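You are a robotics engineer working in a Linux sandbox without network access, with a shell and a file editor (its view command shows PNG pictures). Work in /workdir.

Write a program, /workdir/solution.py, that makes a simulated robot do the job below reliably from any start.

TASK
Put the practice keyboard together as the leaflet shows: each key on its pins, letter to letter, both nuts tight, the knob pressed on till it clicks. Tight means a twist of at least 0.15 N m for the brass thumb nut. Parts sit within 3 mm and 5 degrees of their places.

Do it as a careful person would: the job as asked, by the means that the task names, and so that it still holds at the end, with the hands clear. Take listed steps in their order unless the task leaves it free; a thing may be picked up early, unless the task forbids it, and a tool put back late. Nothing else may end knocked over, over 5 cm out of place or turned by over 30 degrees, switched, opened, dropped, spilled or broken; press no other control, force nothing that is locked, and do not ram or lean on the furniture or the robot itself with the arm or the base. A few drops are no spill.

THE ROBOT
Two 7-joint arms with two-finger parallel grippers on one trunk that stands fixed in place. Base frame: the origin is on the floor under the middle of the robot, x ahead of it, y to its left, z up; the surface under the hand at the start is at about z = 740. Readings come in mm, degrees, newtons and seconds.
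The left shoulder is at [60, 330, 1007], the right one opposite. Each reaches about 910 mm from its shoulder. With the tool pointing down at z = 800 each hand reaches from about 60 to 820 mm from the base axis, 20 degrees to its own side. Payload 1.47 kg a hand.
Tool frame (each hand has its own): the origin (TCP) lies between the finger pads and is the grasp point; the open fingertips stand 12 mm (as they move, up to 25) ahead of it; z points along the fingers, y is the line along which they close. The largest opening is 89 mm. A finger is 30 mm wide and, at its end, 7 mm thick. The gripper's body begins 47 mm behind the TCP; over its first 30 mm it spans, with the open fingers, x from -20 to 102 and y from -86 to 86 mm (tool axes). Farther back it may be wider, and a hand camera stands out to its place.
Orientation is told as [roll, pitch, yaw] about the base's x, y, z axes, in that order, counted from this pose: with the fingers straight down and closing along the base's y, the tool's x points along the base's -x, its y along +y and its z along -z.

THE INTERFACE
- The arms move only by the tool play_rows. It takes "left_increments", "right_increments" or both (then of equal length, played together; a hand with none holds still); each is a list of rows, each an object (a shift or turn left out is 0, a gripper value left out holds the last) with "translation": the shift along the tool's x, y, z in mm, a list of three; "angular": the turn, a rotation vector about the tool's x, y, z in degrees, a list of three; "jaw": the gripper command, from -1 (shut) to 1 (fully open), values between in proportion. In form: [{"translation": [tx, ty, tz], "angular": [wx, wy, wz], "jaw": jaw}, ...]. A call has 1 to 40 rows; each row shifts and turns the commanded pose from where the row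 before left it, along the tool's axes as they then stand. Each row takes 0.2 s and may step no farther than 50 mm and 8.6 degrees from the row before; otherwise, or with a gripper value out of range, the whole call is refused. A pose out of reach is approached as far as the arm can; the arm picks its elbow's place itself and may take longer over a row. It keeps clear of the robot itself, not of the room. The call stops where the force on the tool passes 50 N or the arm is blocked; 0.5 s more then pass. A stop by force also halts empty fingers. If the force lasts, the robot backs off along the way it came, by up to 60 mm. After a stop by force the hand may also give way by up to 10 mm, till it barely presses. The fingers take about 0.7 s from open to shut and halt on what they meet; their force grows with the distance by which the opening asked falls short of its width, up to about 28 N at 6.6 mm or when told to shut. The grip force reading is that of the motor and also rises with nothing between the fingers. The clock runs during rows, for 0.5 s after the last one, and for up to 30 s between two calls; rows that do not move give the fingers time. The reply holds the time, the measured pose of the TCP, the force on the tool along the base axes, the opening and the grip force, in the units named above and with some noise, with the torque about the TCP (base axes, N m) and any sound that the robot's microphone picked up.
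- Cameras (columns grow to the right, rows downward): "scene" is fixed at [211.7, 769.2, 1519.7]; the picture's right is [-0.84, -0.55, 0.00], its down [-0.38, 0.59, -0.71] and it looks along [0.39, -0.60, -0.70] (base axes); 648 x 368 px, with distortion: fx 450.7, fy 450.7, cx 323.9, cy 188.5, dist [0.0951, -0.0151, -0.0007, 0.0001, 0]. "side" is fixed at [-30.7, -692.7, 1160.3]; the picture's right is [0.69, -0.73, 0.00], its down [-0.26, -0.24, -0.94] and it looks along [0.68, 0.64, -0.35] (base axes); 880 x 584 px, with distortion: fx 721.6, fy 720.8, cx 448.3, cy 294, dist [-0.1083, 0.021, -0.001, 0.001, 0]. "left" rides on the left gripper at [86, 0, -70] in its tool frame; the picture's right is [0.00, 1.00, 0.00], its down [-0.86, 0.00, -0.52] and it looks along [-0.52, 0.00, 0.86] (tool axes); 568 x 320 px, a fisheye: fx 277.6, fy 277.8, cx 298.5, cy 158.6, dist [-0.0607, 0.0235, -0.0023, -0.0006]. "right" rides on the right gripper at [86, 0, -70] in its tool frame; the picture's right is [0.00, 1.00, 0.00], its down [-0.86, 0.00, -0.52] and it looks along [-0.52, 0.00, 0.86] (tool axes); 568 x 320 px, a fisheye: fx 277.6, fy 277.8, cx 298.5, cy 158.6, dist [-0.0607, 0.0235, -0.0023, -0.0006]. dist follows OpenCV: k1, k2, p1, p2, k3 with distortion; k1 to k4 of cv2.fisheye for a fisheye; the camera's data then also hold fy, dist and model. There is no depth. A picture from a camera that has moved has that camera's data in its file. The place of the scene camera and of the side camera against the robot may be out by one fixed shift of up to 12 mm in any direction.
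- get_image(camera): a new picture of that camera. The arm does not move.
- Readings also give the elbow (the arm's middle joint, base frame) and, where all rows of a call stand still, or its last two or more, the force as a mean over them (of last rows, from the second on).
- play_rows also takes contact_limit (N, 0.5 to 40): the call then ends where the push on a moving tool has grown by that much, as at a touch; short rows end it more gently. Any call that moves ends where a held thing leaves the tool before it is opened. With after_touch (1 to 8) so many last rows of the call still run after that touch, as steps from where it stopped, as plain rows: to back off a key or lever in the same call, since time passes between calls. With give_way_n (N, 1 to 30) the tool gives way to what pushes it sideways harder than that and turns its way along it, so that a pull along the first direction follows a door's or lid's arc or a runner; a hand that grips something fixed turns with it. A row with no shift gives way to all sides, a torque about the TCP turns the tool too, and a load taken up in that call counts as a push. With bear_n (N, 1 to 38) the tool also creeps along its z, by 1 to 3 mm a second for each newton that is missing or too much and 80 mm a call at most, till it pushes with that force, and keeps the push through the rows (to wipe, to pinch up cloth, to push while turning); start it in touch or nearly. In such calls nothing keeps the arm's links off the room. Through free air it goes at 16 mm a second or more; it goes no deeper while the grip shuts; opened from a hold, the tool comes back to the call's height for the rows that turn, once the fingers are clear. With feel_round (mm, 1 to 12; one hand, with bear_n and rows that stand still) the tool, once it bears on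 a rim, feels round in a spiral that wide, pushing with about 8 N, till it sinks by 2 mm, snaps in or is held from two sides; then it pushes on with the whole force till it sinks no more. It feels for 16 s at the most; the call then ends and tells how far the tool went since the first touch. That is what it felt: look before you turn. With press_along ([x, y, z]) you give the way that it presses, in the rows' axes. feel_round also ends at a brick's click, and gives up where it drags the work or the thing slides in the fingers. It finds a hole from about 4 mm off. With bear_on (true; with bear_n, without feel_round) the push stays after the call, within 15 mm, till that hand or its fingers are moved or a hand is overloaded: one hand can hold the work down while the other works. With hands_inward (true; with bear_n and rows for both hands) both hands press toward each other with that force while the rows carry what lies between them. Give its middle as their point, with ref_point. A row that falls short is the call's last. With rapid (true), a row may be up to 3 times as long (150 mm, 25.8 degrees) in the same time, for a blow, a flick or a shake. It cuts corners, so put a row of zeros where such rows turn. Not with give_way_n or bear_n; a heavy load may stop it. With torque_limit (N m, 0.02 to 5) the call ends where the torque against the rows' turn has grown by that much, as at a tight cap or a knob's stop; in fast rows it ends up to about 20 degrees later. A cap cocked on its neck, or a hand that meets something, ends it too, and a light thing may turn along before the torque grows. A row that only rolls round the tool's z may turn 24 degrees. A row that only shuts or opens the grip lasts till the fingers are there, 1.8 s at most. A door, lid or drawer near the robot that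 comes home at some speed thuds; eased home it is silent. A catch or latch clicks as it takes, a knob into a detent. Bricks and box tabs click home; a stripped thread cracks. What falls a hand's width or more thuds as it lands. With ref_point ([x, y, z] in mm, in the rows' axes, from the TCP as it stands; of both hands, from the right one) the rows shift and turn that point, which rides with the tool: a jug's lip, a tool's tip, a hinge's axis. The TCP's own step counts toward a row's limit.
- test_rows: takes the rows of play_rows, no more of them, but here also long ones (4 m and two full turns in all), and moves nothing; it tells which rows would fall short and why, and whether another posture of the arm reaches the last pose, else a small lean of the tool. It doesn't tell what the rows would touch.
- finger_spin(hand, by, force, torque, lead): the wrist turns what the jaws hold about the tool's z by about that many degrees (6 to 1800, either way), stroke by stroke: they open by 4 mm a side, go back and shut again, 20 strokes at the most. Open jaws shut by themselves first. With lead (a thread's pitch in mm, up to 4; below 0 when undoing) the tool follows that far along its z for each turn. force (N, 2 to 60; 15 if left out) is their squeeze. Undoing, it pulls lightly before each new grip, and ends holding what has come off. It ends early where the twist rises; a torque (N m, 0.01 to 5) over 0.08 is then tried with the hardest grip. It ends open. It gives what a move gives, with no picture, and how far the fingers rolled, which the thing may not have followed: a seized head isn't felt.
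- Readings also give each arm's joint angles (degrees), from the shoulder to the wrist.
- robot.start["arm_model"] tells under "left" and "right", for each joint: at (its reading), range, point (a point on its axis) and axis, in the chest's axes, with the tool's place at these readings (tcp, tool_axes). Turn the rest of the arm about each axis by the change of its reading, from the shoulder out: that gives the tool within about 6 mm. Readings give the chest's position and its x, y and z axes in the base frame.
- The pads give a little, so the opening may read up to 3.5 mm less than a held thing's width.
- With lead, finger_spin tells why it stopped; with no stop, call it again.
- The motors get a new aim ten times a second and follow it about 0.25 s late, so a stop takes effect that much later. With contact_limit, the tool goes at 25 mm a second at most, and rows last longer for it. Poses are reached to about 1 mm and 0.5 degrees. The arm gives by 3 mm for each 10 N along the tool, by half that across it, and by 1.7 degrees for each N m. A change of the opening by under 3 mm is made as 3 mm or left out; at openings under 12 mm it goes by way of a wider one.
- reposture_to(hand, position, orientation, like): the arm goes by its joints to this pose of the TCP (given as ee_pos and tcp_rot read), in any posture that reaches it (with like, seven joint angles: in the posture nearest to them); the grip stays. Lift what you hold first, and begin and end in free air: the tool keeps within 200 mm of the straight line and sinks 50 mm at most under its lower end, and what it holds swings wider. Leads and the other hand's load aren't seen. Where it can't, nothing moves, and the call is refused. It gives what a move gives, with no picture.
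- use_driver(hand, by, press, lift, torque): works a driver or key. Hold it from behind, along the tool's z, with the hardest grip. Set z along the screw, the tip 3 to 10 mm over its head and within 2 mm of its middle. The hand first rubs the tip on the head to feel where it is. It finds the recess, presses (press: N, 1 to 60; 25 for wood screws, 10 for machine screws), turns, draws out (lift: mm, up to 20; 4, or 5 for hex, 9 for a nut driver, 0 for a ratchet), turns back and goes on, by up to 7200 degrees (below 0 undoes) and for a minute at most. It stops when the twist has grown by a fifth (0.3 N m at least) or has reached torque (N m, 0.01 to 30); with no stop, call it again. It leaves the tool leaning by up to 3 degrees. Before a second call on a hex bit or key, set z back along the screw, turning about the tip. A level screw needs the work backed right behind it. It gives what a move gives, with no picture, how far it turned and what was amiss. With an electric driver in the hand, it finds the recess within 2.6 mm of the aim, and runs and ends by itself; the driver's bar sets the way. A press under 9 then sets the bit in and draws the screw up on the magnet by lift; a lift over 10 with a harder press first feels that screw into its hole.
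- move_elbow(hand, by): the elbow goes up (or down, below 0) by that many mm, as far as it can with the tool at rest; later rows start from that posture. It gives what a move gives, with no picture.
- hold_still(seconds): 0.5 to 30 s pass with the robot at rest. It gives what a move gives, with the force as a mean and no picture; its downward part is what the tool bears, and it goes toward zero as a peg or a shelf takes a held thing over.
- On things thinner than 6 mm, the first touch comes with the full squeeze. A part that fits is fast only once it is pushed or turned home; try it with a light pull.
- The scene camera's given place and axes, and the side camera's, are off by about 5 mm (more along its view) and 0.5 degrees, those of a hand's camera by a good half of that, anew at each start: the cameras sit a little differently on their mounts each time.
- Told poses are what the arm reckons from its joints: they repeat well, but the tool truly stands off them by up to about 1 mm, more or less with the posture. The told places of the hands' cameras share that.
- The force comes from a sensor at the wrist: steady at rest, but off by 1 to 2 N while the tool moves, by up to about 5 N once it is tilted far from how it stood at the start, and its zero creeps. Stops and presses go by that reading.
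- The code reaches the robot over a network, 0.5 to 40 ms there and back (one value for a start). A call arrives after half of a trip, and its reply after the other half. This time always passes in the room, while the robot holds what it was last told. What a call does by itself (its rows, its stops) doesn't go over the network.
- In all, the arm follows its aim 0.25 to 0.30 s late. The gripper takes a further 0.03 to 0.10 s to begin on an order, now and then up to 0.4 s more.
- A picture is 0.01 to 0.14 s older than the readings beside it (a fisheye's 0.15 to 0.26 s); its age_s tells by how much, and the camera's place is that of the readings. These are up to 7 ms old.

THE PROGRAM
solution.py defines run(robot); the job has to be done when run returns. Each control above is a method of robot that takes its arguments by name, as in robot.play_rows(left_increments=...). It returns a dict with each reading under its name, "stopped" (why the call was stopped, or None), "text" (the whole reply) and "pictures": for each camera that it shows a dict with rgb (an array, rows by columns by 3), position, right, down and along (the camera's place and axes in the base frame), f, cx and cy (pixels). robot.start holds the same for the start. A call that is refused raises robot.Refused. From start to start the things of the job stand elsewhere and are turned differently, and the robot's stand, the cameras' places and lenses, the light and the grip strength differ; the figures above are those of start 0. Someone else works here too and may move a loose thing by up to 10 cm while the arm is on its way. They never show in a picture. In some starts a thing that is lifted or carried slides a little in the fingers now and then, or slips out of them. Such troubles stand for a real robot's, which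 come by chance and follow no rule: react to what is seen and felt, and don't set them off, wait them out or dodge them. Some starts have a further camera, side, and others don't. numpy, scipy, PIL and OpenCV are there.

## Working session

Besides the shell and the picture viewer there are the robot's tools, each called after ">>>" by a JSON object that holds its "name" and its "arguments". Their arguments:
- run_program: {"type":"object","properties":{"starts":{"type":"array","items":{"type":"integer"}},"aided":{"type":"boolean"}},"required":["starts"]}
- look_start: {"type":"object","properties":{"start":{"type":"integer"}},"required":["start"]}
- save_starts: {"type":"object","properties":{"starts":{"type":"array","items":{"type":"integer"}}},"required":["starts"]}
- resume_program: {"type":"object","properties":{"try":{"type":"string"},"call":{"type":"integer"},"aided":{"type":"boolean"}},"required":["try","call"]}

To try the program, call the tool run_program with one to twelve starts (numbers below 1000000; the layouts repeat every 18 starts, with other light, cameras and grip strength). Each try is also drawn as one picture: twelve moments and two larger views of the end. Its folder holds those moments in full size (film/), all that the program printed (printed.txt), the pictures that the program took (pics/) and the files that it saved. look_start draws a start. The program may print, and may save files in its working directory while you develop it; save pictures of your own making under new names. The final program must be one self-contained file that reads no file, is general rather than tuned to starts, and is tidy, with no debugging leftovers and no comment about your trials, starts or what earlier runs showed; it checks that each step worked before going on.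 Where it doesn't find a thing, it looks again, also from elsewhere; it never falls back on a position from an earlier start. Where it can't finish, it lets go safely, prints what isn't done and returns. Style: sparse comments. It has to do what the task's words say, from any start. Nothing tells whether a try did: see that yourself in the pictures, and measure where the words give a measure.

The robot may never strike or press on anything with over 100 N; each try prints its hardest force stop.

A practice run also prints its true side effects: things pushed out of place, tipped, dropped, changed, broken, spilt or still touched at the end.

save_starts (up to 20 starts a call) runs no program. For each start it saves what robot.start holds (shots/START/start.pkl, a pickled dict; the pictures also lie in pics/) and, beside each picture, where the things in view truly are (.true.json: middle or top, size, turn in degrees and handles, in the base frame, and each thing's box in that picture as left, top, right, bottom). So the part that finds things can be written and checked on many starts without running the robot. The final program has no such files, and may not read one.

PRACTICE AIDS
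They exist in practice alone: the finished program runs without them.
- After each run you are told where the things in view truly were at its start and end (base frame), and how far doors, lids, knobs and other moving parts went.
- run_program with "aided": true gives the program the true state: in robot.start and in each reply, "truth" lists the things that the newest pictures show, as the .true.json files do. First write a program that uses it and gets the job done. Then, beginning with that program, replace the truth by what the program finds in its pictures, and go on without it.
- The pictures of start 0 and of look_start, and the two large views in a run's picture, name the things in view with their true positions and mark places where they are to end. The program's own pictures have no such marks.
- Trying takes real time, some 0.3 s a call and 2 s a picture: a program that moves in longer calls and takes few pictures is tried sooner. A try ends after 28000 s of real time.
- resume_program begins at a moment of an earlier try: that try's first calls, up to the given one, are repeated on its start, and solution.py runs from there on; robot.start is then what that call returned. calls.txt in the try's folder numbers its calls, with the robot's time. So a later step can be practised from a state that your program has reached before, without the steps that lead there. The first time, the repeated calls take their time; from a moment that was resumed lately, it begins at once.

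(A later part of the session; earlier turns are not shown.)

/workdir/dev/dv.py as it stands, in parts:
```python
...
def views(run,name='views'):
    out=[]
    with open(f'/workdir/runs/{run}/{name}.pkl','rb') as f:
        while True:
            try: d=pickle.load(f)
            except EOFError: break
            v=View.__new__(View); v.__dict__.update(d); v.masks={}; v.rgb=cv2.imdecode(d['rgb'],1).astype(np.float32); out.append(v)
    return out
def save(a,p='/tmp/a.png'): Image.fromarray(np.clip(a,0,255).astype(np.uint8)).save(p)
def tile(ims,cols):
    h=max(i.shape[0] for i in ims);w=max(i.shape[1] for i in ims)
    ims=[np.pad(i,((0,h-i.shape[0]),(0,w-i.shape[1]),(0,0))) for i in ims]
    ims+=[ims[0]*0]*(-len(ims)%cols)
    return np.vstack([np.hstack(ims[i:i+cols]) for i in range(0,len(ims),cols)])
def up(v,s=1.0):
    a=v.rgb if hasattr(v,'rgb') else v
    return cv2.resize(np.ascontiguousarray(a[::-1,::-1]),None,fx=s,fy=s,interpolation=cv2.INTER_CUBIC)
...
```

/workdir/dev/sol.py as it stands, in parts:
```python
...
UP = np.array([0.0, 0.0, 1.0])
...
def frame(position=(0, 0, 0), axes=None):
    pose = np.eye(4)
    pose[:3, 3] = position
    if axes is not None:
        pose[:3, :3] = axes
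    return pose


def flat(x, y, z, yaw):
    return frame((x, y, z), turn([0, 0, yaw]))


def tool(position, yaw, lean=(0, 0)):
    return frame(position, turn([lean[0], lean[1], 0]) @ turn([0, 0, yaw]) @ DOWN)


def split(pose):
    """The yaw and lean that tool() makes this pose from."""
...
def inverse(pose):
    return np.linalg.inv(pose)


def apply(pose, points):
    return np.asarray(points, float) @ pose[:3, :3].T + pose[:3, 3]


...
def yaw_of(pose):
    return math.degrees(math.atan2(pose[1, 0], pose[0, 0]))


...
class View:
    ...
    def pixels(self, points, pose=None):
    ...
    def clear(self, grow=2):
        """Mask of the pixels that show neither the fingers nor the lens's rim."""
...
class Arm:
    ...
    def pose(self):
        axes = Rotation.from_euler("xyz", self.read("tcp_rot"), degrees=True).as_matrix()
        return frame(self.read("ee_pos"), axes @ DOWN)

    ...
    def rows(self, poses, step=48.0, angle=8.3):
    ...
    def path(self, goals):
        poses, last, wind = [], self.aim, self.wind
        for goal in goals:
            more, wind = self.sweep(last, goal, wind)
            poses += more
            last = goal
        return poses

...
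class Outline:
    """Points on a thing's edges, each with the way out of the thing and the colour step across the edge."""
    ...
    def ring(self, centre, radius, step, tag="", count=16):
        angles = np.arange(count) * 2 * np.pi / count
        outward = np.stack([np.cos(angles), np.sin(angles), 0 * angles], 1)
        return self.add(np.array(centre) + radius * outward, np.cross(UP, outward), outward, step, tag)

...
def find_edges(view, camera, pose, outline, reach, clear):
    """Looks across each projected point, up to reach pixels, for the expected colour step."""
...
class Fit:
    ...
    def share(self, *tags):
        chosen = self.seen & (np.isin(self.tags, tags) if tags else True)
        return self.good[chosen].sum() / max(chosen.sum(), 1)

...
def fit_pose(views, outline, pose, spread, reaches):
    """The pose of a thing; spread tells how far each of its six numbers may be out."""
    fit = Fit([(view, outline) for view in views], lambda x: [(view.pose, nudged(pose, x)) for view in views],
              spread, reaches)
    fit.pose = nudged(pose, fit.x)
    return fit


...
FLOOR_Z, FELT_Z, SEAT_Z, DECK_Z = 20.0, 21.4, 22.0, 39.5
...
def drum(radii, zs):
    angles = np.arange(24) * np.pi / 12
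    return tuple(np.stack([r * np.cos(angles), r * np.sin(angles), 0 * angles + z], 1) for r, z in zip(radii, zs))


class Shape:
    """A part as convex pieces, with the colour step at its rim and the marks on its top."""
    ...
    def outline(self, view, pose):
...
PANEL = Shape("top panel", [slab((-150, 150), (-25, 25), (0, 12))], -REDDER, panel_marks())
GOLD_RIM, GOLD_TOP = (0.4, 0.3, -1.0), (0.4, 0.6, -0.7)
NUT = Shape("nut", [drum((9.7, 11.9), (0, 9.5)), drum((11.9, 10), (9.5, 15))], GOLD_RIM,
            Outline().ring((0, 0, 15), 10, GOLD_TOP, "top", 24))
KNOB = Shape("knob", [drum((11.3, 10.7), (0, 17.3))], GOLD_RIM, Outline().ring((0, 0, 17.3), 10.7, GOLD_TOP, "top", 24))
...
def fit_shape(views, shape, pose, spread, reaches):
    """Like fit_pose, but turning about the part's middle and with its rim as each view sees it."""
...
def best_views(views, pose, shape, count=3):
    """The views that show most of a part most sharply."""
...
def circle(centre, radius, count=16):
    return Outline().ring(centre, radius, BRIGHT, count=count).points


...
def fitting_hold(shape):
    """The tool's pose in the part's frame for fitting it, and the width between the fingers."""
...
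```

View /workdir/runs/010_start1/film.png

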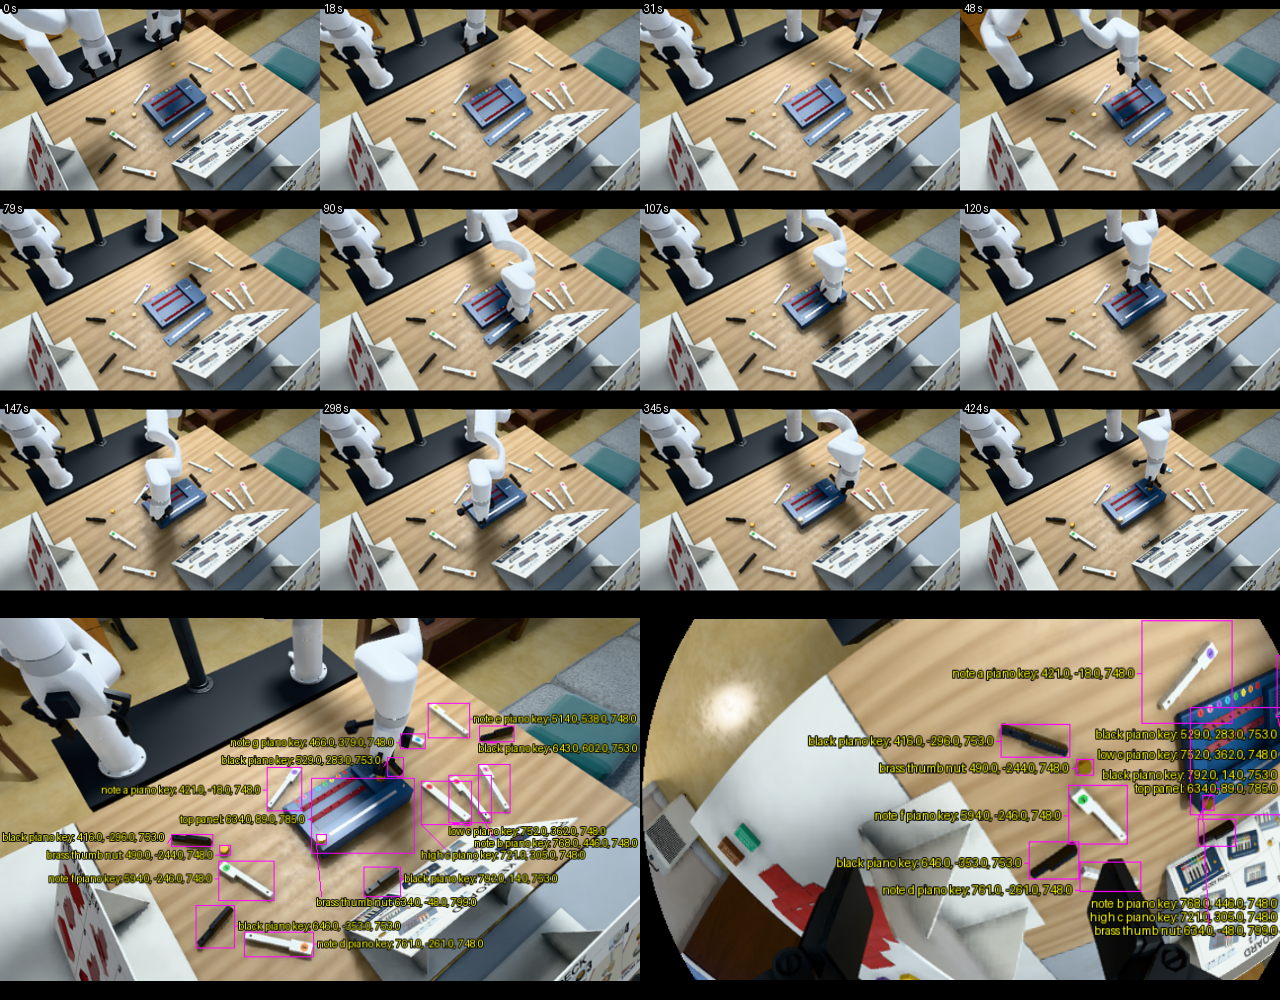

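```bash
cd /workdir/runs; grep "^\[" 010_start7/log.txt | grep -v view | cut -c1-150 | tail -n +5; for r in 010_start1 010_start7; do echo; grep -E "bear_n|finger_spin|sound|click" $r/mycalls.txt | sed -E 's/left_ee_pos.*//' | cut -c1-560; done
```

```text
[50 62] plan top panel [734.85  30.2  745.19] right 1014 66
[50 62] fetch top panel left 55.4664124324108 [ 6.37  0.   29.31] (0.0, array([ 0., 24.])) [ 410. -120.  740.] 89.99999999999999
[54 84] take top panel [ 1.26  0.39  0.28  0.   -0.    0.17] 233 0.98
[57 88] gripped 0.0 49.9 28.1 [-0.3  0.4  0. ] [ 0.79 -0.21 -0.76 -0.02 -0.1   0.04]
[58 90] before [0.3 0.  0. ] [ 0.12  0.07 -0.02]
[60 90] held [-0.    0.38  0.11  0.16 -0.02  0.05] 125 0.89 [1.5  0.03 0.15 0.26 0.14 0.03]
[62 92] weight [ 0.   0.5 -1.1] [-0.08  0.01  0.  ] 49.9
[64 98] laid 0.0 49.9
[66 100] plan top panel [ 410. -120.  746.] left 11 66
[69 108] take top panel [ 2.04  0.3  -0.31  0.    0.    0.08] 212 0.96
[72 112] gripped 0.0 49.9 27.9 [0.  0.2 0.8] [-0.46  0.55 -0.54  0.1  -0.2   0.08]
[73 113] before [ 0.  -0.2  2.1] [0.41 0.19 0.13]
[75 114] held [2.29 0.37 0.03 0.1  0.19 0.25] 149 0.95 [0.47 0.02 0.07 0.25 0.08 0.02]
[77 116] weight [-0.1  0.5 -0.9] [-0.12 -0.01  0.  ] 49.9
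[80 120] held [-0.01  0.24 -0.05  0.14  0.69  0.21] 96 0.6 [1.5  0.04 0.16 0.27 0.11 0.03]
[80 120] slip [ 0.23 -0.34 -0.53  0.14 -0.69  0.21] 49.9
[80 120] base [ 0.42  0.07 -0.18  0.    0.    0.04] 86 0 0.68
[85 124] settled [-0.29  0.1   0.15 -0.09 -0.12  0.09] [-0.02 -0.08 -0.17 -0.17 -0.08 -0.1 ]
[86 126] down 0.0 [-0.59 -0.    0.05  0.01 -0.12  0.09] [ 0.4 -0.2 -0.5] [-0.02  0.07  0.  ]
[88 128] held [ 1.91  0.17 -0.39  0.12 -0.58  0.16] 134 0.85 [0.55 0.02 0.07 0.23 0.1  0.03]
[93 139] base [ 0.03  0.08  0.12 -0.01 -0.01  0.08] 78 70 1.0
[93 139] seated [ 2.25  1.   -0.28 -1.74  0.35  0.57] 232 0.72 [0.38 0.11 0.13 0.17 0.19 0.16]
[93 139] checkpoint 93
[93 139] plan nut [ 512.08 -177.16  747.19] left 13 39.8
[97 150] take nut [-0.69 -0.67  0.25  0.   -0.    0.  ] 58 0.88
[100 153] gripped 0.0 23.9 27.5 [0.6 0.3 0.7] [-0.14  0.01  0.63 -0.   -0.1  -0.03]
[101 154] before [0.6 0.2 1. ] [-0.05  0.07  0.  ]
[103 155] held [-0.74  0.61  1.28  0.01 -0.01 -0.  ] 31 0.76 [0.39 0.08 0.35 0.1  0.1  0.01]
[107 161] held [-0.15  0.3   0.92  0.01 -0.01 -0.  ] 29 0.69 [0.41 0.07 0.36 0.1  0.1  0.01]
[107 161] slip [-0.15 -0.29  0.92  0.01  0.01 -0.  ] 23.9
[112 166] nut down 4.8641818086290405 [ 0.26  0.2  -4.63 -0.   -0.1  -0.2 ]
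[115 172] felt [ 1.03 -0.44 -4.43 -0.5  -1.   -0.1 ] : [350.0, -60.0]
[116 234] spun [  2.24   0.2   -0.03   0.65  -1.13 -49.19] 35.1 None ]
[117 308] spun [  2.11  -0.23   1.87  -1.6   -0.13 146.  ] 35.1 the twist at the wrist rose to the torque asked for 27, -0.01, -0.14]
[122 311] checkpoint 122
[122 311] plan nut [ 532.83 -440.06  747.29] right 174 39.8
[122 311] fetch nut right 49.50271416639794 [ 0.97  3.63 30.17] (-105.00000000000001, array([-11.59,   3.11])) [ 602. -336.  740.] 29.999999999999996
[126 323] take nut [ 0.06 -1.34 -0.05 -0.   -0.   -0.  ] 53 0.82
[129 327] gripped 0.0 23.1 28.0 [-0.3  0.3  0.2] [-1.44 -1.31  0.51  0.19 -0.   -0.05]
[130 328] before [-0.3  0.   0.1] [0.   0.01 0.  ]
[132 329] held [ 0.29  0.05  0.4  -0.    0.01  0.  ] 28 0.72 [0.12 0.33 0.2  0.1  0.1  0.01]
[135 334] laid 0.6384505277922011 23.1
[137 336] plan nut [ 602.  -336.   747.5] right 8 39.8
[140 338] take nut [-0.28 -1.14  0.   -0.    0.   -0.  ] 55 0.82
[143 342] gripped 0.0 23.1 28.1 [-0.6 -0.2  0. ] [ 0.16 -0.5   0.2   0.2   0.1   0.1 ]
[144 343] before [-0.4 -0.1  0.1] [-0.01 -0.03  0.01]
[146 344] held [-0.17 -0.19  0.91 -0.   -0.    0.  ] 29 0.71 [0.4  0.08 0.33 0.1  0.1  0.01]
[150 348] held [ 0.71  0.03  0.63 -0.    0.    0.  ] 24 0.62 [0.31 0.09 0.28 0.1  0.1  0.01]
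[150 348] slip [ 0.71 -0.03  0.63 -0.   -0.   -0.  ] 23.1
[155 354] nut down 6.8702910133768 [-0.51 -0.1  -7.71 -0.    0.3   0.29]
[158 363] felt [ 0.35  1.87 -4.91  0.8  -0.2   0.49]  [310.0, -80.0]
[159 425] spun [ -0.86   2.23  -1.81   0.46   0.67 -69.31] 35.6 None , 23.9]
[160 500] spun [ -0.02   0.81  -0.11   1.24  -1.24 139.67] 35.6 the twist at the wrist rose to the torque asked for ce: [-0.26, -0.06, 0.07]
[165 503] checkpoint 165
[165 503] plan knob [717.81 375.99 748.59] left 29 38.6
[170 521] take knob [ 0.33  0.34 -0.17 -0.    0.   -0.  ] 52 0.87
[173 525] gripped 0.0 23.7 28.0 [-0.2  0.6  0.5] [-1.18  0.18 -0.8   0.1  -0.   -0.04]
[174 526] before [-0.4  0.9  0.3] [-0.16 -0.06 -0.01]
[176 527] held [ 0.15  0.42 -0.08 -0.   -0.   -0.  ] 8 0.22 [0.65 0.14 0.84 0.1  0.1  0.01]
[180 532] held [ 0.12  0.36 -0.35 -0.    0.   -0.  ] 26 0.7 [0.26 0.08 0.26 0.1  0.1  0.01]
[180 532] slip [ 0.12 -0.37 -0.35 -0.   -0.    0.  ] 23.7
[183 536] knob down 9.167706411511631 [ 0.45 -0.65 -8.86 -0.1   0.1   0.  ]
[186 541] felt [-0.12 -1.5   6.04  0.3   0.2   0.4 ] [-0.6  0.6 -0.4] 0]
[192 545] checkpoint 192
[192 545] real 1019.5581486225128 cpu 26.104505279

110 146.9 play_rows {'left_increments': 3, 'bear_n': 8, 'feel_round': 3} [634.4, -47.9, 826.2] [-0.5, -0.5, 14.8] [-4.6, 1.5, 1.4] [0.01, 0.06, 0.01] 23.2 27.9 [32.4, 52.7, 1.7, 61.8, -1.4, 64.9, -131.2] [282.8, 187.1, 1143.1] the left tool went since the first touch: [-3.5, -0.4, -0.6] | stopped in row 3 (left hand): it sank and bears again, or is held from two sides; the commanded pose is now the measured one
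111 215.3 finger_spin {'hand': 'left', 'by': 1800, 'force': 15, 'torque': 0.22, 'lead': 1.0} [633.6, -47.3, 823.6] [-1.2, -0.5, -15.2] [0.4, -0.2, -0.3] [0.03, 0.06, 0.01] 35.6 0.1 [16.4, 56.2, 30.1, 61.8, -25.8, 67.2, -150.7] [310.1, 228.9, 1132.1] fingers rolled: 1110.0 | strokes: 7
112 274.5 finger_spin {'hand': 'left', 'by': 1800, 'force': 15, 'torque': 0.22, 'lead': 1.0} [633.6, -47.7, 821.8] [-0.9, -0.6, -25.3] [0.5, -0.3, -0.2] [0.05, 0.09, 0.01] 35.6 0.0 [14.8, 57.4, 33.6, 61.5, -29.3, 68.0, -159.3] [314.0, 233.1, 1128.1] fingers rolled: 910.0 | strokes: 6
113 298.0 finger_spin {'hand': 'left', 'by': 1800, 'force': 15, 'torque': 0.22, 'lead': 1.0} [634.0, -46.5, 821.2] [-0.6, 0.7, 67.6] [0.5, -0.2, -0.2] [0.03, 0.09, 0.01] 35.6 0.0 [22.6, 54.0, 18.4, 62.4, -15.7, 65.1, -72.2] [299.1, 212.0, 1139.0] fingers rolled: 132.0 | strokes: 3 | stopped: the twist at the wrist rose to the torque asked for
139 345.0 play_rows {'left_increments': 3, 'bear_n': 8, 'feel_round': 3} [640.0, 224.9, 823.2] [0.1, 0.4, -30.0] [-2.1, 1.7, 7.4] [0.09, 0.13, 0.0] 0.0 22.4 [37.5, 37.1, -33.1, 96.1, 23.6, 54.2, 145.6] [245.0, 224.0, 1214.1] the left tool went since the first touch: [0.7, -0.2, 0.0]
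140 382.5 finger_spin {'hand': 'left', 'by': 1800, 'force': 15, 'torque': 0.22, 'lead': 1.0} [638.7, 224.4, 820.0] [0.0, 0.1, 148.8] [0.6, -0.4, -0.3] [0.07, 0.09, 0.02] 12.8 0.1 [7.6, 32.0, 3.2, 98.1, -2.2, 49.9, -19.4] [257.9, 301.1, 1227.9] fingers rolled: 321.0 | strokes: 4 | stopped: it turns too hard, or the strokes slip, at about 0.13 N m
166 419.4 play_rows {'left_increments': 3, 'bear_n': 30, 'feel_round': 3} [572.6, 198.7, 810.6] [0.4, -1.4, 29.6] [0.4, -0.4, -0.3] [0.1, 0.06, 0.02] 24.0 28.3 [8.0, 22.9, 7.1, 114.8, -6.0, 41.9, -131.4] [220.2, 301.1, 1257.2] the left tool went since the first touch: [-4.9, -1.6, -0.1] | stopped in row 3 (left hand): it sank and bears again, or is held from two sides; the commanded pose is now the measured one

115 172.5 play_rows {'left_increments': 3, 'bear_n': 8, 'feel_round': 3} [637.1, 176.7, 823.4] [0.5, -1.1, -44.9] [-0.4, 0.5, 0.7] [-0.06, -0.01, 0.0] 23.1 28.3 [50.5, 42.1, -44.7, 95.0, 34.6, 56.3, 128.9] [230.9, 181.0, 1200.0] the left tool went since the first touch: [-1.5, 0.4, 0.1] | stopped in row 3 (left hand): it sank and bears again, or is held from two sides; the commanded pose is now the measured one
116 234.1 finger_spin {'hand': 'left', 'by': 1800, 'force': 15, 'torque': 0.22, 'lead': 1.0} [636.7, 178.0, 819.0] [-1.1, -0.8, 4.2] [0.1, 0.3, 0.4] [-0.06, 0.01, -0.01] 35.1 0.1 [-11.0, 37.1, 30.8, 96.3, -22.2, 51.7, -147.5] [274.0, 343.9, 1213.1] fingers rolled: 1210.0 | strokes: 7
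117 307.9 finger_spin {'hand': 'left', 'by': 1800, 'force': 15, 'torque': 0.22, 'lead': 1.0} [636.5, 177.6, 817.1] [0.5, 1.2, 169.0] [0.0, 0.6, 0.6] [-0.1, 0.0, -0.01] 35.1 0.1 [12.0, 33.0, 3.2, 97.3, -1.7, 48.5, 4.7] [258.1, 284.9, 1223.8] fingers rolled: 947.0 | strokes: 8 | stopped: the twist at the wrist rose to the torque asked for
158 362.6 play_rows {'right_increments': 3, 'bear_n': 8, 'feel_round': 3} [638.5, -95.9, 824.3] [-0.8, -0.1, -45.9] [-0.4, -0.7, 0.4] [0.02, -0.09, 0.0] 23.1 27.4 [21.3, 38.9, 1.1, 85.6, -1.2, 56.2, -111.3] [268.9, -246.9, 1201.9] the right tool went since the first touch: [0.7, 1.6, -2.8] | stopped in row 3 (right hand): it sank and bears again, or is held from two sides; the commanded pose is now the measured one
159 424.8 finger_spin {'hand': 'right', 'by': 1800, 'force': 15, 'torque': 0.22, 'lead': 1.0} [639.6, -96.5, 821.2] [0.1, 0.8, 23.9] [-0.3, -0.1, 0.0] [-0.01, -0.04, 0.01] 35.6 0.1 [44.3, 43.6, -30.3, 84.4, 24.0, 59.3, 164.3] [247.0, -184.8, 1187.9] fingers rolled: 1190.0 | strokes: 7
160 499.8 finger_spin {'hand': 'right', 'by': 1800, 'force': 15, 'torque': 0.22, 'lead': 1.0} [638.0, -96.9, 819.5] [0.5, -1.3, 174.9] [-0.1, -0.2, 0.1] [0.01, -0.01, 0.01] 35.6 0.0 [20.5, 39.7, 1.9, 84.9, -1.2, 56.8, 27.7] [272.8, -249.2, 1199.0] fingers rolled: 978.0 | strokes: 8 | stopped: the twist at the wrist rose to the torque asked for
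186 540.6 play_rows {'left_increments': 3, 'bear_n': 30, 'feel_round': 3} [577.7, 148.9, 804.7] [-0.3, 0.2, -45.4] [-0.6, 0.6, -0.4] [-0.19, -0.1, -0.02] 23.1 27.5 [22.1, 27.1, -3.1, 108.9, 2.3, 44.4, 152.2] [228.0, 264.9, 1244.0] the left tool went since the first touch: [-0.2, -0.2, -13.2] | heard: snap | stopped in row 3 (left hand): it sank and bears again, or is held from two sides; the commanded pose is now the measured one
```

```bash
cd /workdir/runs; grep view 010_start1/log.txt | tail -12 | tr '\n' ' '; grep view 010_start7/log.txt | tail -7 | tr '\n' ' '; sed -n '160,172p' 010_start1/mycalls.txt | cut -c1-330; cat > /tmp/m2.py <<'E'
import sys; sys.path.insert(0,'/workdir/dev')
from dv import *
ims=[]
for a in sys.argv[1:]:
    r,i=a.split(':'); V=views(r)
    for k in i.split(','): ims.append(up(V[int(k)].rgb[110:320,170:430],1.6))
save(tile(ims,4))
E
python3 /tmp/m2.py 010_start1:-4,-3,-2,-1 010_start7:-4,-3,-2,-1
```

```text
[121 310] view 27 left [127 315] view 28 left [131 321] view 29 left [138 328] view 30 left [142 384] view 31 left [145 386] view 32 left [148 392] view 33 left [154 397] view 34 left [158 402] view 35 left [165 409] view 36 left [168 420] view 37 left [172 424] view 38 left [165 503] view 36 right [170 521] view 37 left [176 527] view 38 left [180 532] view 39 left [185 537] view 40 left [188 542] view 41 left [192 545] view 42 left 160 404.1 play_rows {'left_increments': 1} [578.1, 200.2, 827.4] [0.0, 0.0, 29.2] [0.4, -0.2, -0.3] [0.05, 0.08, 0.0] 24.0 27.5 [7.4, 22.4, 7.1, 112.2, -3.8, 45.6, -134.1] [216.8, 303.0, 1258.0] 
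161 404.8 play_rows {'left_increments': 1} [579.0, 199.5, 826.3] [0.0, 0.0, 29.7] [0.3, -0.2, -0.3] [0.06, 0.05, 0.01] 24.0 28.2 [7.6, 22.6, 7.0, 112.0, -3.8, 45.6, -133.6] [219.0, 302.2, 1256.8] 
162 405.6 play_rows {'left_increments': 1} [578.1, 200.2, 827.4] [0.0, 0.0, 29.7] [0.3, -0.3, -0.4] [0.07, 0.05, 0.01] 24.0 27.3 [7.5, 22.4, 7.1, 112.2, -3.7, 45.6, -133.7] [217.0, 302.9, 1258.0] 
163 408.4 play_rows {'left_increments': 17, 'contact_limit': 3} [577.9, 200.0, 818.2] [0.0, 0.0, 29.2] [0.1, 0.2, -0.3] [0.01, 0.05, 0.01] 24.0 28.3 [7.4, 23.3, 7.1, 112.6, -4.0, 44.4, -133.9] [220.9, 302.0, 1256.0] stopped in row 12 (left hand): the force on the tool changed by as much as was asked; the commanded pose now lies 
164 409.4 hold_still {'seconds': 0.5}  
165 409.4 get_image {'camera': 'left'}  taken
166 419.4 play_rows {'left_increments': 3, 'bear_n': 30, 'feel_round': 3} [572.6, 198.7, 810.6] [0.4, -1.4, 29.6] [0.4, -0.4, -0.3] [0.1, 0.06, 0.02] 24.0 28.3 [8.0, 22.9, 7.1, 114.8, -6.0, 41.9, -131.4] [220.2, 301.1, 1257.2] the left tool went since the first touch: [-4.9, -1.6, -0.1] | stopped in row 3 (left hand): it sank an
167 420.4 hold_still {'seconds': 0.5}  
168 420.4 get_image {'camera': 'left'}  taken
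169 421.4 play_rows {'left_increments': 1} [572.7, 198.6, 809.4] [0.4, -1.4, 29.6] [0.4, -0.4, -0.1] [0.09, 0.06, 0.03] 40.0 0.0 [8.0, 23.1, 7.1, 114.8, -6.0, 41.7, -131.4] [219.9, 300.8, 1255.8] 
170 422.8 play_rows {'left_increments': 4} [573.0, 198.7, 859.9] [0.3, -1.4, 29.7] [0.5, -0.3, -0.5] [0.07, 0.09, 0.01] 60.0 0.0 [7.3, 18.0, 8.0, 112.7, -4.9, 48.7, -132.2] [198.2, 304.9, 1270.0] 
171 423.8 hold_still {'seconds': 0.5}  
172 423.8 get_image {'camera': 'left'}  taken
```

View /tmp/a.png

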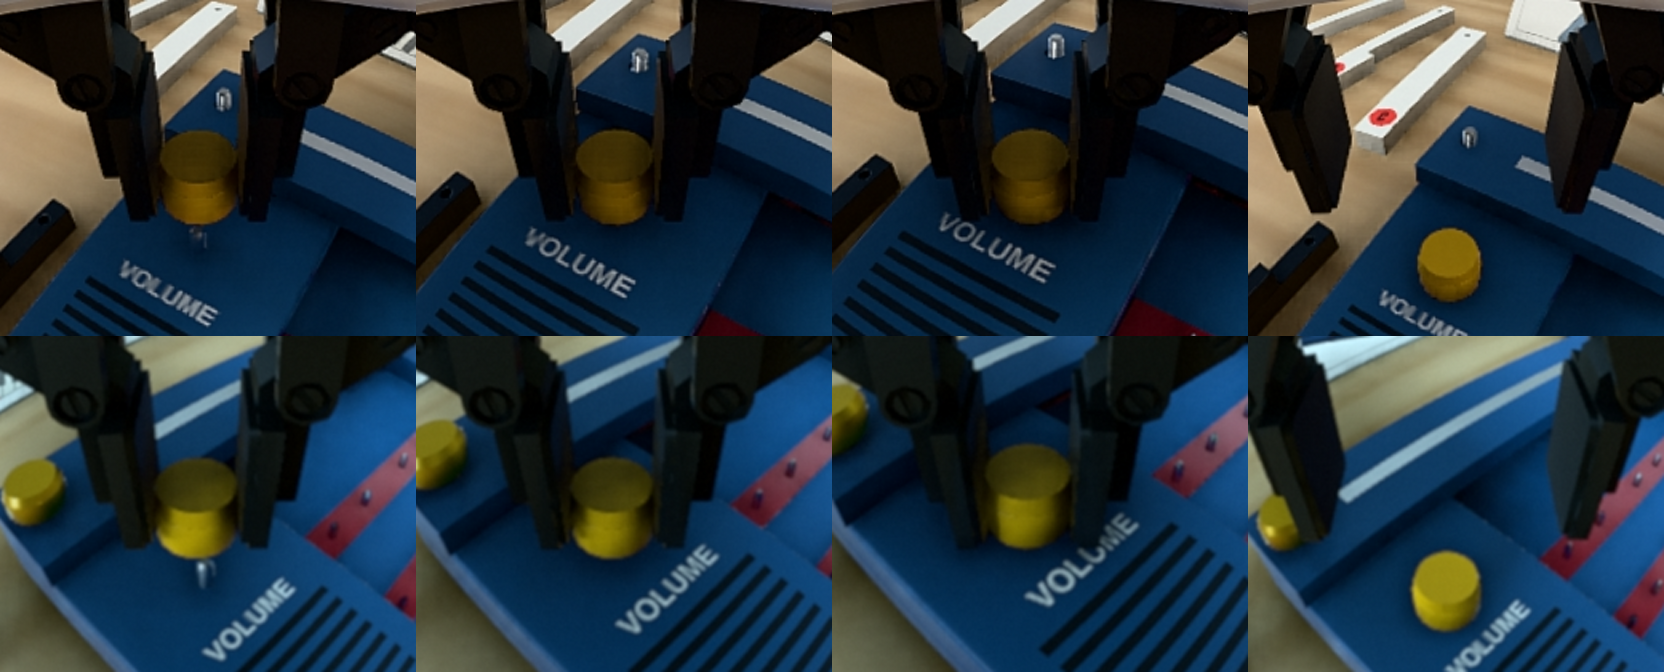

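```bash
cd /workdir/dev; grep -c heard ../runs/010_start1/mycalls.txt; grep heard ../runs/*/mycalls.txt | sed -E 's/(.{60}).*(heard[^|]*).*/\1 \2/' | head -20; cat > /tmp/c.py <<'E'
import sys; sys.path.insert(0,'/workdir/dev')
from dv import *
ims=[]
for r,base,kn in (('010_start1',flat(570,88,740,-90),(573,199)),('010_start7',flat(574,39,740,-90),(577.7,149))):
    V=views(r); v=V[-1]
    f=fit_shape([v],KNOB,flat(*kn,740+DECK_Z,0),(4,4,4,.01,.01,.01),((6,4),(2,1.5))); print(r,f.pose[:3,3],f.share(),f.doubt)
    p=fit_shape([v],PANEL,base@frame((-2,64,DECK_Z)),(4,4,.1,.01,.01,2),((6,4),(2,1.5))); print('panel',p.pose[:3,3],yaw_of(p.pose),p.share())
    for w in V[-4:-1]:
        g=fit_shape([w],KNOB,w.tool@inverse(fitting_hold(KNOB)[0]),(2,1,4,.01,.01,.01),((6,4),(2,1.5))); print('  held',g.x,g.pose[:3,3],g.share())
    c=v.pixels(np.array([*kn,790.])).astype(int)
    ims.append(up(np.clip(v.rgb[c[1]-45:c[1]+45,c[0]-60:c[0]+60]*1.5,0,255),6))
save(tile(ims,2))
E
python3 /tmp/c.py
```

```text
0
../runs/010_start7/mycalls.txt:186 540.6 play_rows {'left_in heard: snap 
010_start1 [572.83 199.5  780.34] 0.8333333333333334 [0.29 0.19 0.51 0.01 0.01 0.01]
panel [632.68  88.15 779.44] -90.58545973358677 0.8615384615384616
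  held [ 0.01  0.66  0.18 -0.    0.   -0.  ] [578.08 200.98 808.35] 0.7804878048780488
  held [-0.72  0.59  1.1  -0.    0.   -0.  ] [577.08 200.16 789.17] 0.6666666666666666
  held [-0.07  0.48  0.39 -0.   -0.   -0.  ] [572.84 199.62 780.58] 0.7105263157894737
010_start7 [576.06 151.   779.65] 0.7 [0.21 0.21 0.43 0.01 0.01 0.01]
panel [637.77  40.93 779.46] -89.91149965553066 0.5333333333333333
  held [-1.03  0.39 -1.18 -0.    0.   -0.  ] [578.15 151.28 806.69] 0.6842105263157895
  held [-1.44  0.74 -0.56  0.   -0.    0.  ] [577.61 151.52 788.82] 0.6976744186046512
  held [-2.6   0.47  5.27  0.   -0.   -0.  ] [576.06 151.05 779.54] 0.78125
```

View /tmp/a.png

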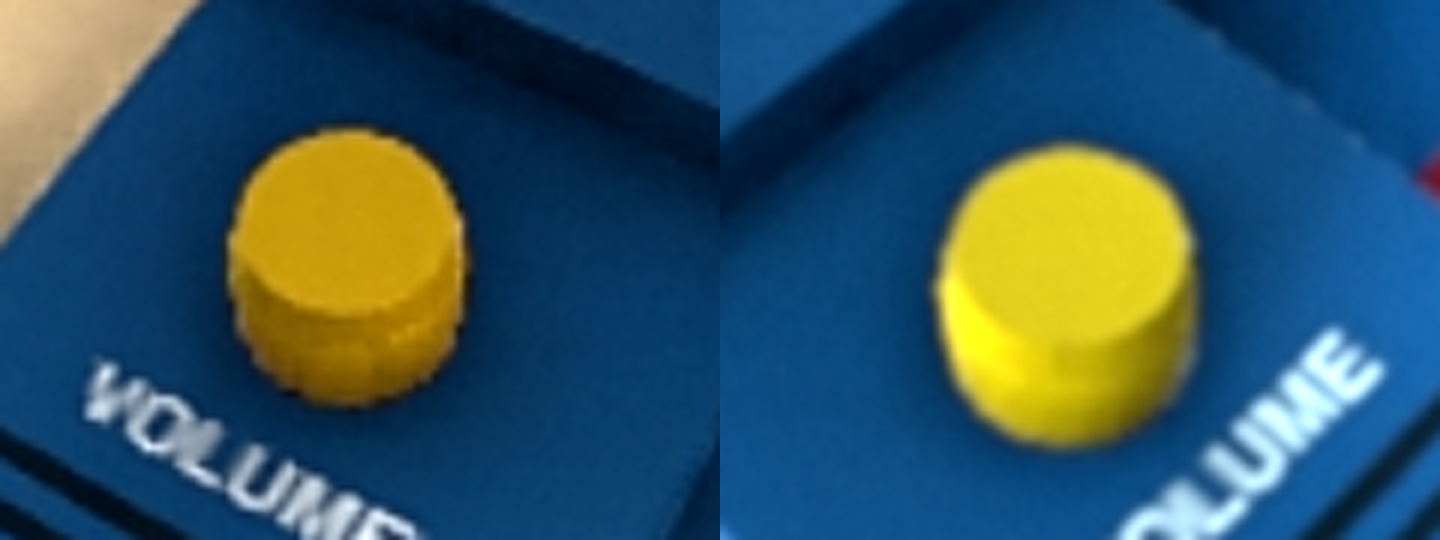

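```bash
cd /workdir/dev; grep view ../runs/010_start7/log.txt | tr '\n' ' '; cat > /tmp/c.py <<'E'
import sys; sys.path.insert(0,'/workdir/dev')
from dv import *
ims=[]
def crop(v,p,s=7,g=1.6,w=36):
    c=v.pixels(np.array(p,float)).round().astype(int)
    a=np.pad(v.rgb,((w,w),(w,w),(0,0)))[c[1]:c[1]+2*w,c[0]:c[0]+2*w]
    return up(255*np.clip(a*g/255,0,1)**.8,s*36/w)
V=views('010_start7')
ims+= [crop(V[i],apply(V[i].tool,(0,0,18)),5.5) for i in (25,26,27,39)]
ims+= [crop(V[i],(638,177,799),5.5) for i in (28,29,40,41)]
V=views('010_start1')
ims+= [crop(V[i],apply(V[i].tool,(0,0,18)),5.5) for i in (22,23,24,35)]
save(tile(ims,4))
E
python3 /tmp/c.py
```

```text
[4 4] view 0 left [7 8] view 1 left [10 13] view 2 left [13 18] view 3 left [16 22] view 4 left [19 26] view 5 left [22 28] view 6 left [25 31] view 7 left [28 34] view 8 left [32 40] view 9 right [35 43] view 10 right [38 48] view 11 right [41 53] view 12 right [44 56] view 13 right [47 59] view 14 right [50 62] view 15 right [54 84] view 16 left [60 90] view 17 left [69 108] view 18 left [75 114] view 19 left [80 120] view 20 left [88 128] view 21 left [93 139] view 22 left [97 150] view 23 left [103 155] view 24 left [107 161] view 25 left [114 167] view 26 left [119 309] view 27 left [122 311] view 28 left [126 323] view 29 right [132 329] view 30 right [140 338] view 31 right [146 344] view 32 right [150 348] view 33 right [157 355] view 34 right [162 501] view 35 right [165 503] view 36 right [170 521] view 37 left [176 527] view 38 left [180 532] view 39 left [185 537] view 40 left [188 542] view 41 left [192 545] view 42 left 
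```

View /tmp/a.png

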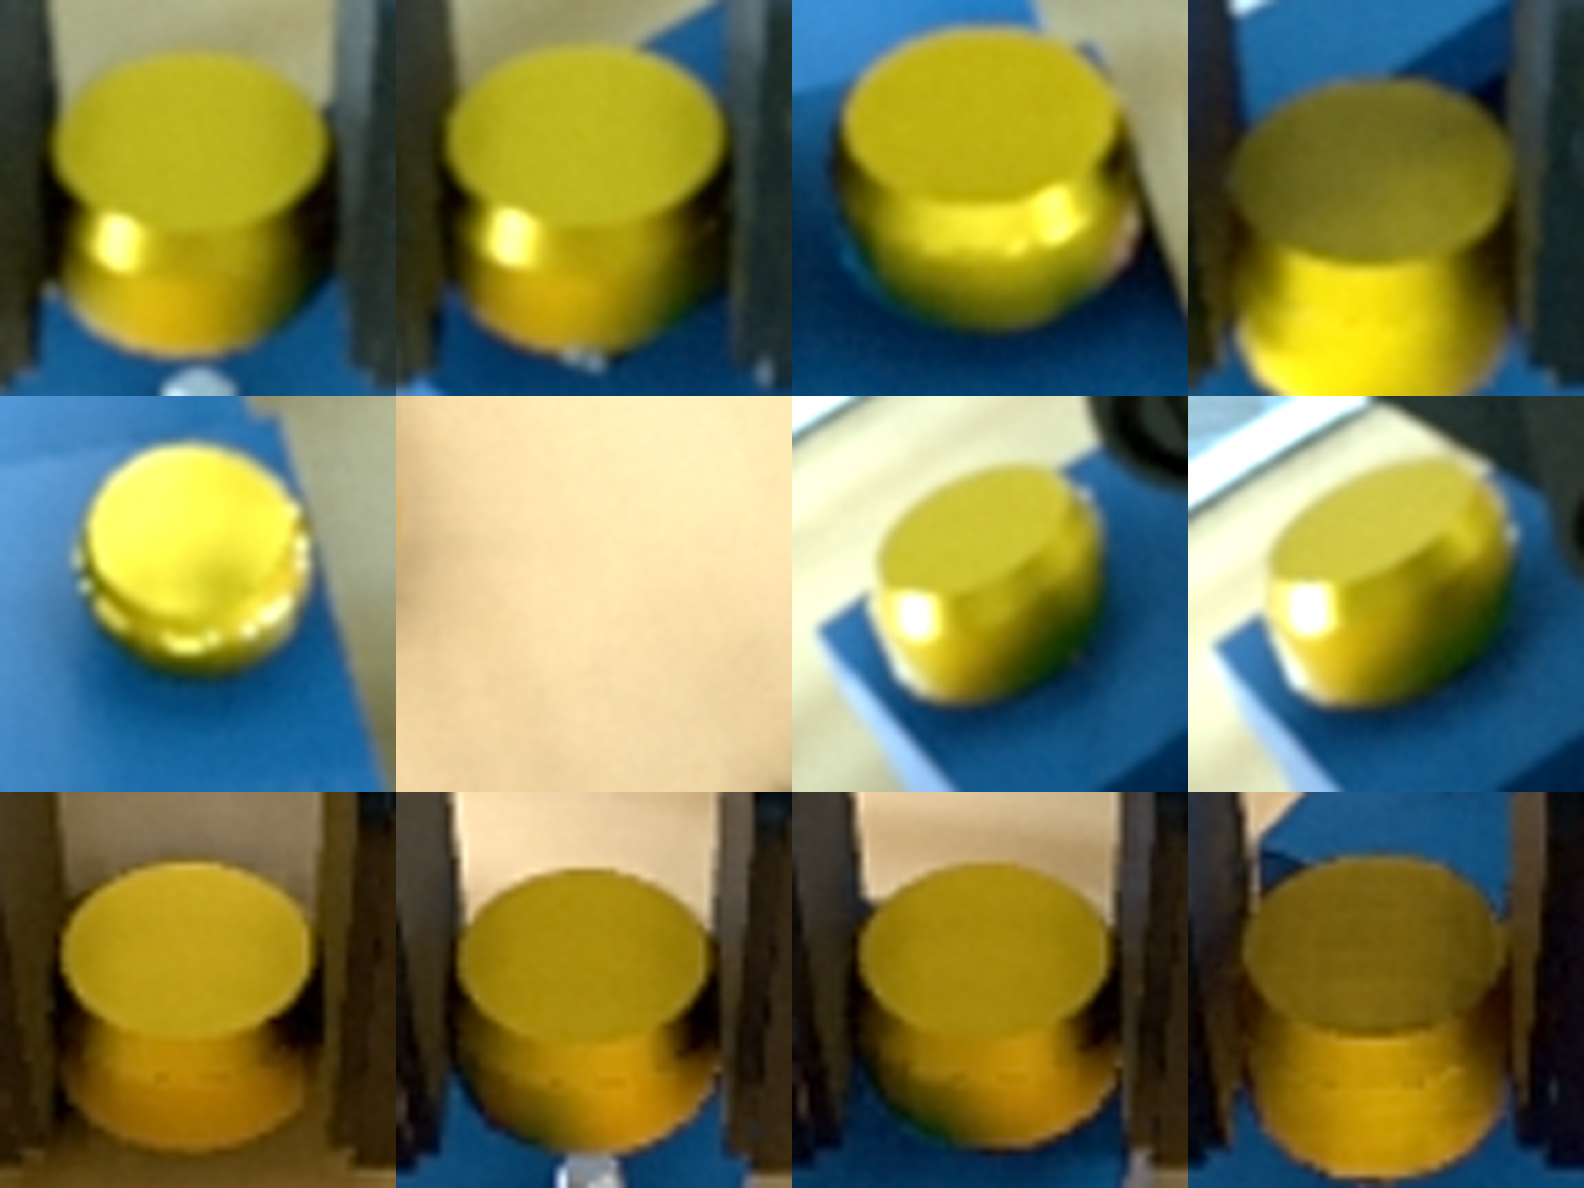

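```bash
cd /workdir/dev; cat > /tmp/c.py <<'E'
import sys; sys.path.insert(0,'/workdir/dev')
from dv import *
from scipy.optimize import minimize
def mk(r0,r1,h1,r2,h2):
    return Shape("x",[drum((r0,r1),(0,h1)),drum((r1,r2),(h1,h2))],GOLD_RIM,Outline().ring((0,0,h2),r2,GOLD_TOP,"top",24))
data={'nut':[],'knob':[]}
for r,items in (('010_start1',[('nut',(507.5,-125.5),21),('nut',(423,-203.5),27),('knob',(350,261.4),33)]),('010_start7',[('nut',(511.5,-176.5),23),('nut',(533,-440),29),('knob',(718,376),37)])):
    V=views(r); S=views(r,'survey')
    for k,p,i in items:
        pose=flat(*p,740,0)
        data[k].append((best_views(S,pose,NUT,3)+[V[i]],pose))
import sol
for k,x0 in (('nut',[11.8,11.8,9.5,10,16]),('knob',[11.8,11.8,10,10.7,18])):
    x=np.array(x0,float); poses=[p for _,p in data[k]]
    for it in range(5):
        A=[];b=[];W=[]; n=len(poses)
        sh=mk(*x); rows=[]
        for j,(vs,_) in enumerate(data[k]):
            f=fit_shape(vs,sh,poses[j],(3,3,.01,.01,.01,.01),((4,3),(2,1.5))); poses[j]=f.pose
            for v in vs:
                g=fit_shape([v],sh,poses[j],(.7,.7,.01,.01,.01,.01),((2,1.5),)); P=g.pose
                o=sh.outline(v,P); found,normal,strong,seen=find_edges(v,v.pose,P,o,1.5,v.clear())
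                pts=o.points; rad=np.hypot(pts[:,0],pts[:,1]); e=np.c_[pts[:,:2]/rad[:,None],0*rad]; z=pts[:,2]
                w0=np.clip(1-z/x[2],0,1); w2=np.clip((z-x[2])/(x[4]-x[2]),0,1); w1=1-w0-w2
                m=lambda q:((v.pixels(apply(P,q))-found)*normal).sum(1)
                m0=m(pts); d=lambda dv:(m(pts+.01*dv)-m0)/.01
                J=np.stack([d(e*w0[:,None]),d(e*w1[:,None]),d(UP*w1[:,None]),d(e*w2[:,None]),d(UP*w2[:,None]),d(np.array([1.,0,0])),d(np.array([0,1.,0]))],1)
                w=strong/(1+(m0/.5)**2)**2
                rows.append((J,m0,w))
        N=5+2*len(rows); H=np.eye(N)*.05; g=np.zeros(N)
        for q,(J,m0,w) in enumerate(rows):
            ix=np.r_[0:5,5+2*q,6+2*q]; H[np.ix_(ix,ix)]+=J.T@(w[:,None]*J); g[ix]+=J.T@(w*m0)
        x=x-np.linalg.solve(H,g)[:5]
        print(k,x,np.sqrt(np.diag(np.linalg.inv(H)))[:5]*.3,np.mean([w.mean() for _,_,w in rows]))
E
python3 /tmp/c.py
```

```text
nut [11.55 11.82  9.59 10.04 15.19] [0.07 0.04 0.37 0.03 0.31] 0.4144511205740326
nut [11.23 11.82  9.75 10.08 14.71] [0.08 0.04 0.36 0.03 0.31] 0.4677969028099109
nut [10.95 11.83  9.58 10.11 14.25] [0.09 0.03 0.31 0.03 0.27] 0.5041834160994091
nut [10.9  11.84  9.4  10.14 13.87] [0.07 0.03 0.23 0.02 0.19] 0.5380741601004106
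nut [10.9  11.86  9.13 10.15 13.6 ] [0.07 0.03 0.21 0.02 0.17] 0.5562666713166355
knob [11.48 11.79  9.98 10.67 17.2 ] [0.11 0.06 0.7  0.04 0.42] 0.5246204856294509
knob [11.34 11.8   9.77 10.62 16.99] [0.08 0.05 0.48 0.03 0.22] 0.6402373661582084
knob [11.22 11.79  9.89 10.59 17.09] [0.08 0.05 0.43 0.03 0.22] 0.697757083368865
knob [11.16 11.79  9.92 10.58 17.19] [0.08 0.04 0.41 0.03 0.21] 0.7159980774475525
knob [11.13 11.81  9.83 10.57 17.21] [0.08 0.04 0.41 0.03 0.21] 0.7156248533977067
```

```bash
cd /workdir/dev; cat > /tmp/c.py <<'E'
import sys; sys.path.insert(0,'/workdir/dev')
from dv import *
def mk(r0,r1,h1,r2,h2,h0):
    return Shape("x",[drum((r0,r1),(h0,h1)),drum((r1,r2),(h1,h2))],GOLD_RIM,Outline().ring((0,0,h2),r2,GOLD_TOP,"top",24))
ims=[]
for r,items in (('010_start1',[('nut',(507.5,-125.5),21),('nut',(423,-203.5),27),('knob',(350,261.4),33)]),('010_start7',[('nut',(511.5,-176.5),23),('nut',(533,-440),29),('knob',(718,376),37)])):
    V=views(r); S=views(r,'survey')
    for k,p,i in items:
        pose=flat(*p,740,0)
        sh=mk(11.8,11.8,10,10.1,16,0) if k=='nut' else mk(11.8,11.8,10,10.6,18,0)
        top=sh.marks
        for v in best_views(S,pose,NUT,1)+[V[i]]:
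            f=fit_pose([v],top,pose,(3,3,.01,.01,.01,.01),(5,3,2,1.5))
            c=v.pixels(apply(f.pose,(0,0,8))); d=np.linalg.norm(v.pose[:3,3]-f.pose[:3,3]); w=int(277*19/d)+2; c0=c.round().astype(int)-w
            a=v.rgb[c0[1]:c0[1]+2*w,c0[0]:c0[0]+2*w]; s=380/(2*w)
            a=cv2.resize(np.clip(a*1.3,0,255),(380,380),interpolation=cv2.INTER_CUBIC)
            for q in (v.pixels(apply(f.pose,sh.outline(v,f.pose).points))-c0+.5)*s-.5: cv2.circle(a,tuple(q.round().astype(int)),1,(255,0,0),-1)
            ims.append(a[::-1,::-1]); print(k,p,f.pose[:2,3])
save(tile(ims,4))
E
python3 /tmp/c.py
```

```text
nut (507.5, -125.5) [ 506.59 -127.13]
nut (507.5, -125.5) [ 506.88 -124.16]
nut (423, -203.5) [ 422.89 -204.12]
nut (423, -203.5) [ 423.01 -203.07]
knob (350, 261.4) [349.51 261.9 ]
knob (350, 261.4) [349.91 261.02]
nut (511.5, -176.5) [ 510.95 -178.19]
nut (511.5, -176.5) [ 511.1  -176.15]
nut (533, -440) [ 533.07 -438.83]
nut (533, -440) [ 533.44 -440.08]
knob (718, 376) [717.86 375.84]
knob (718, 376) [717.72 376.32]
```

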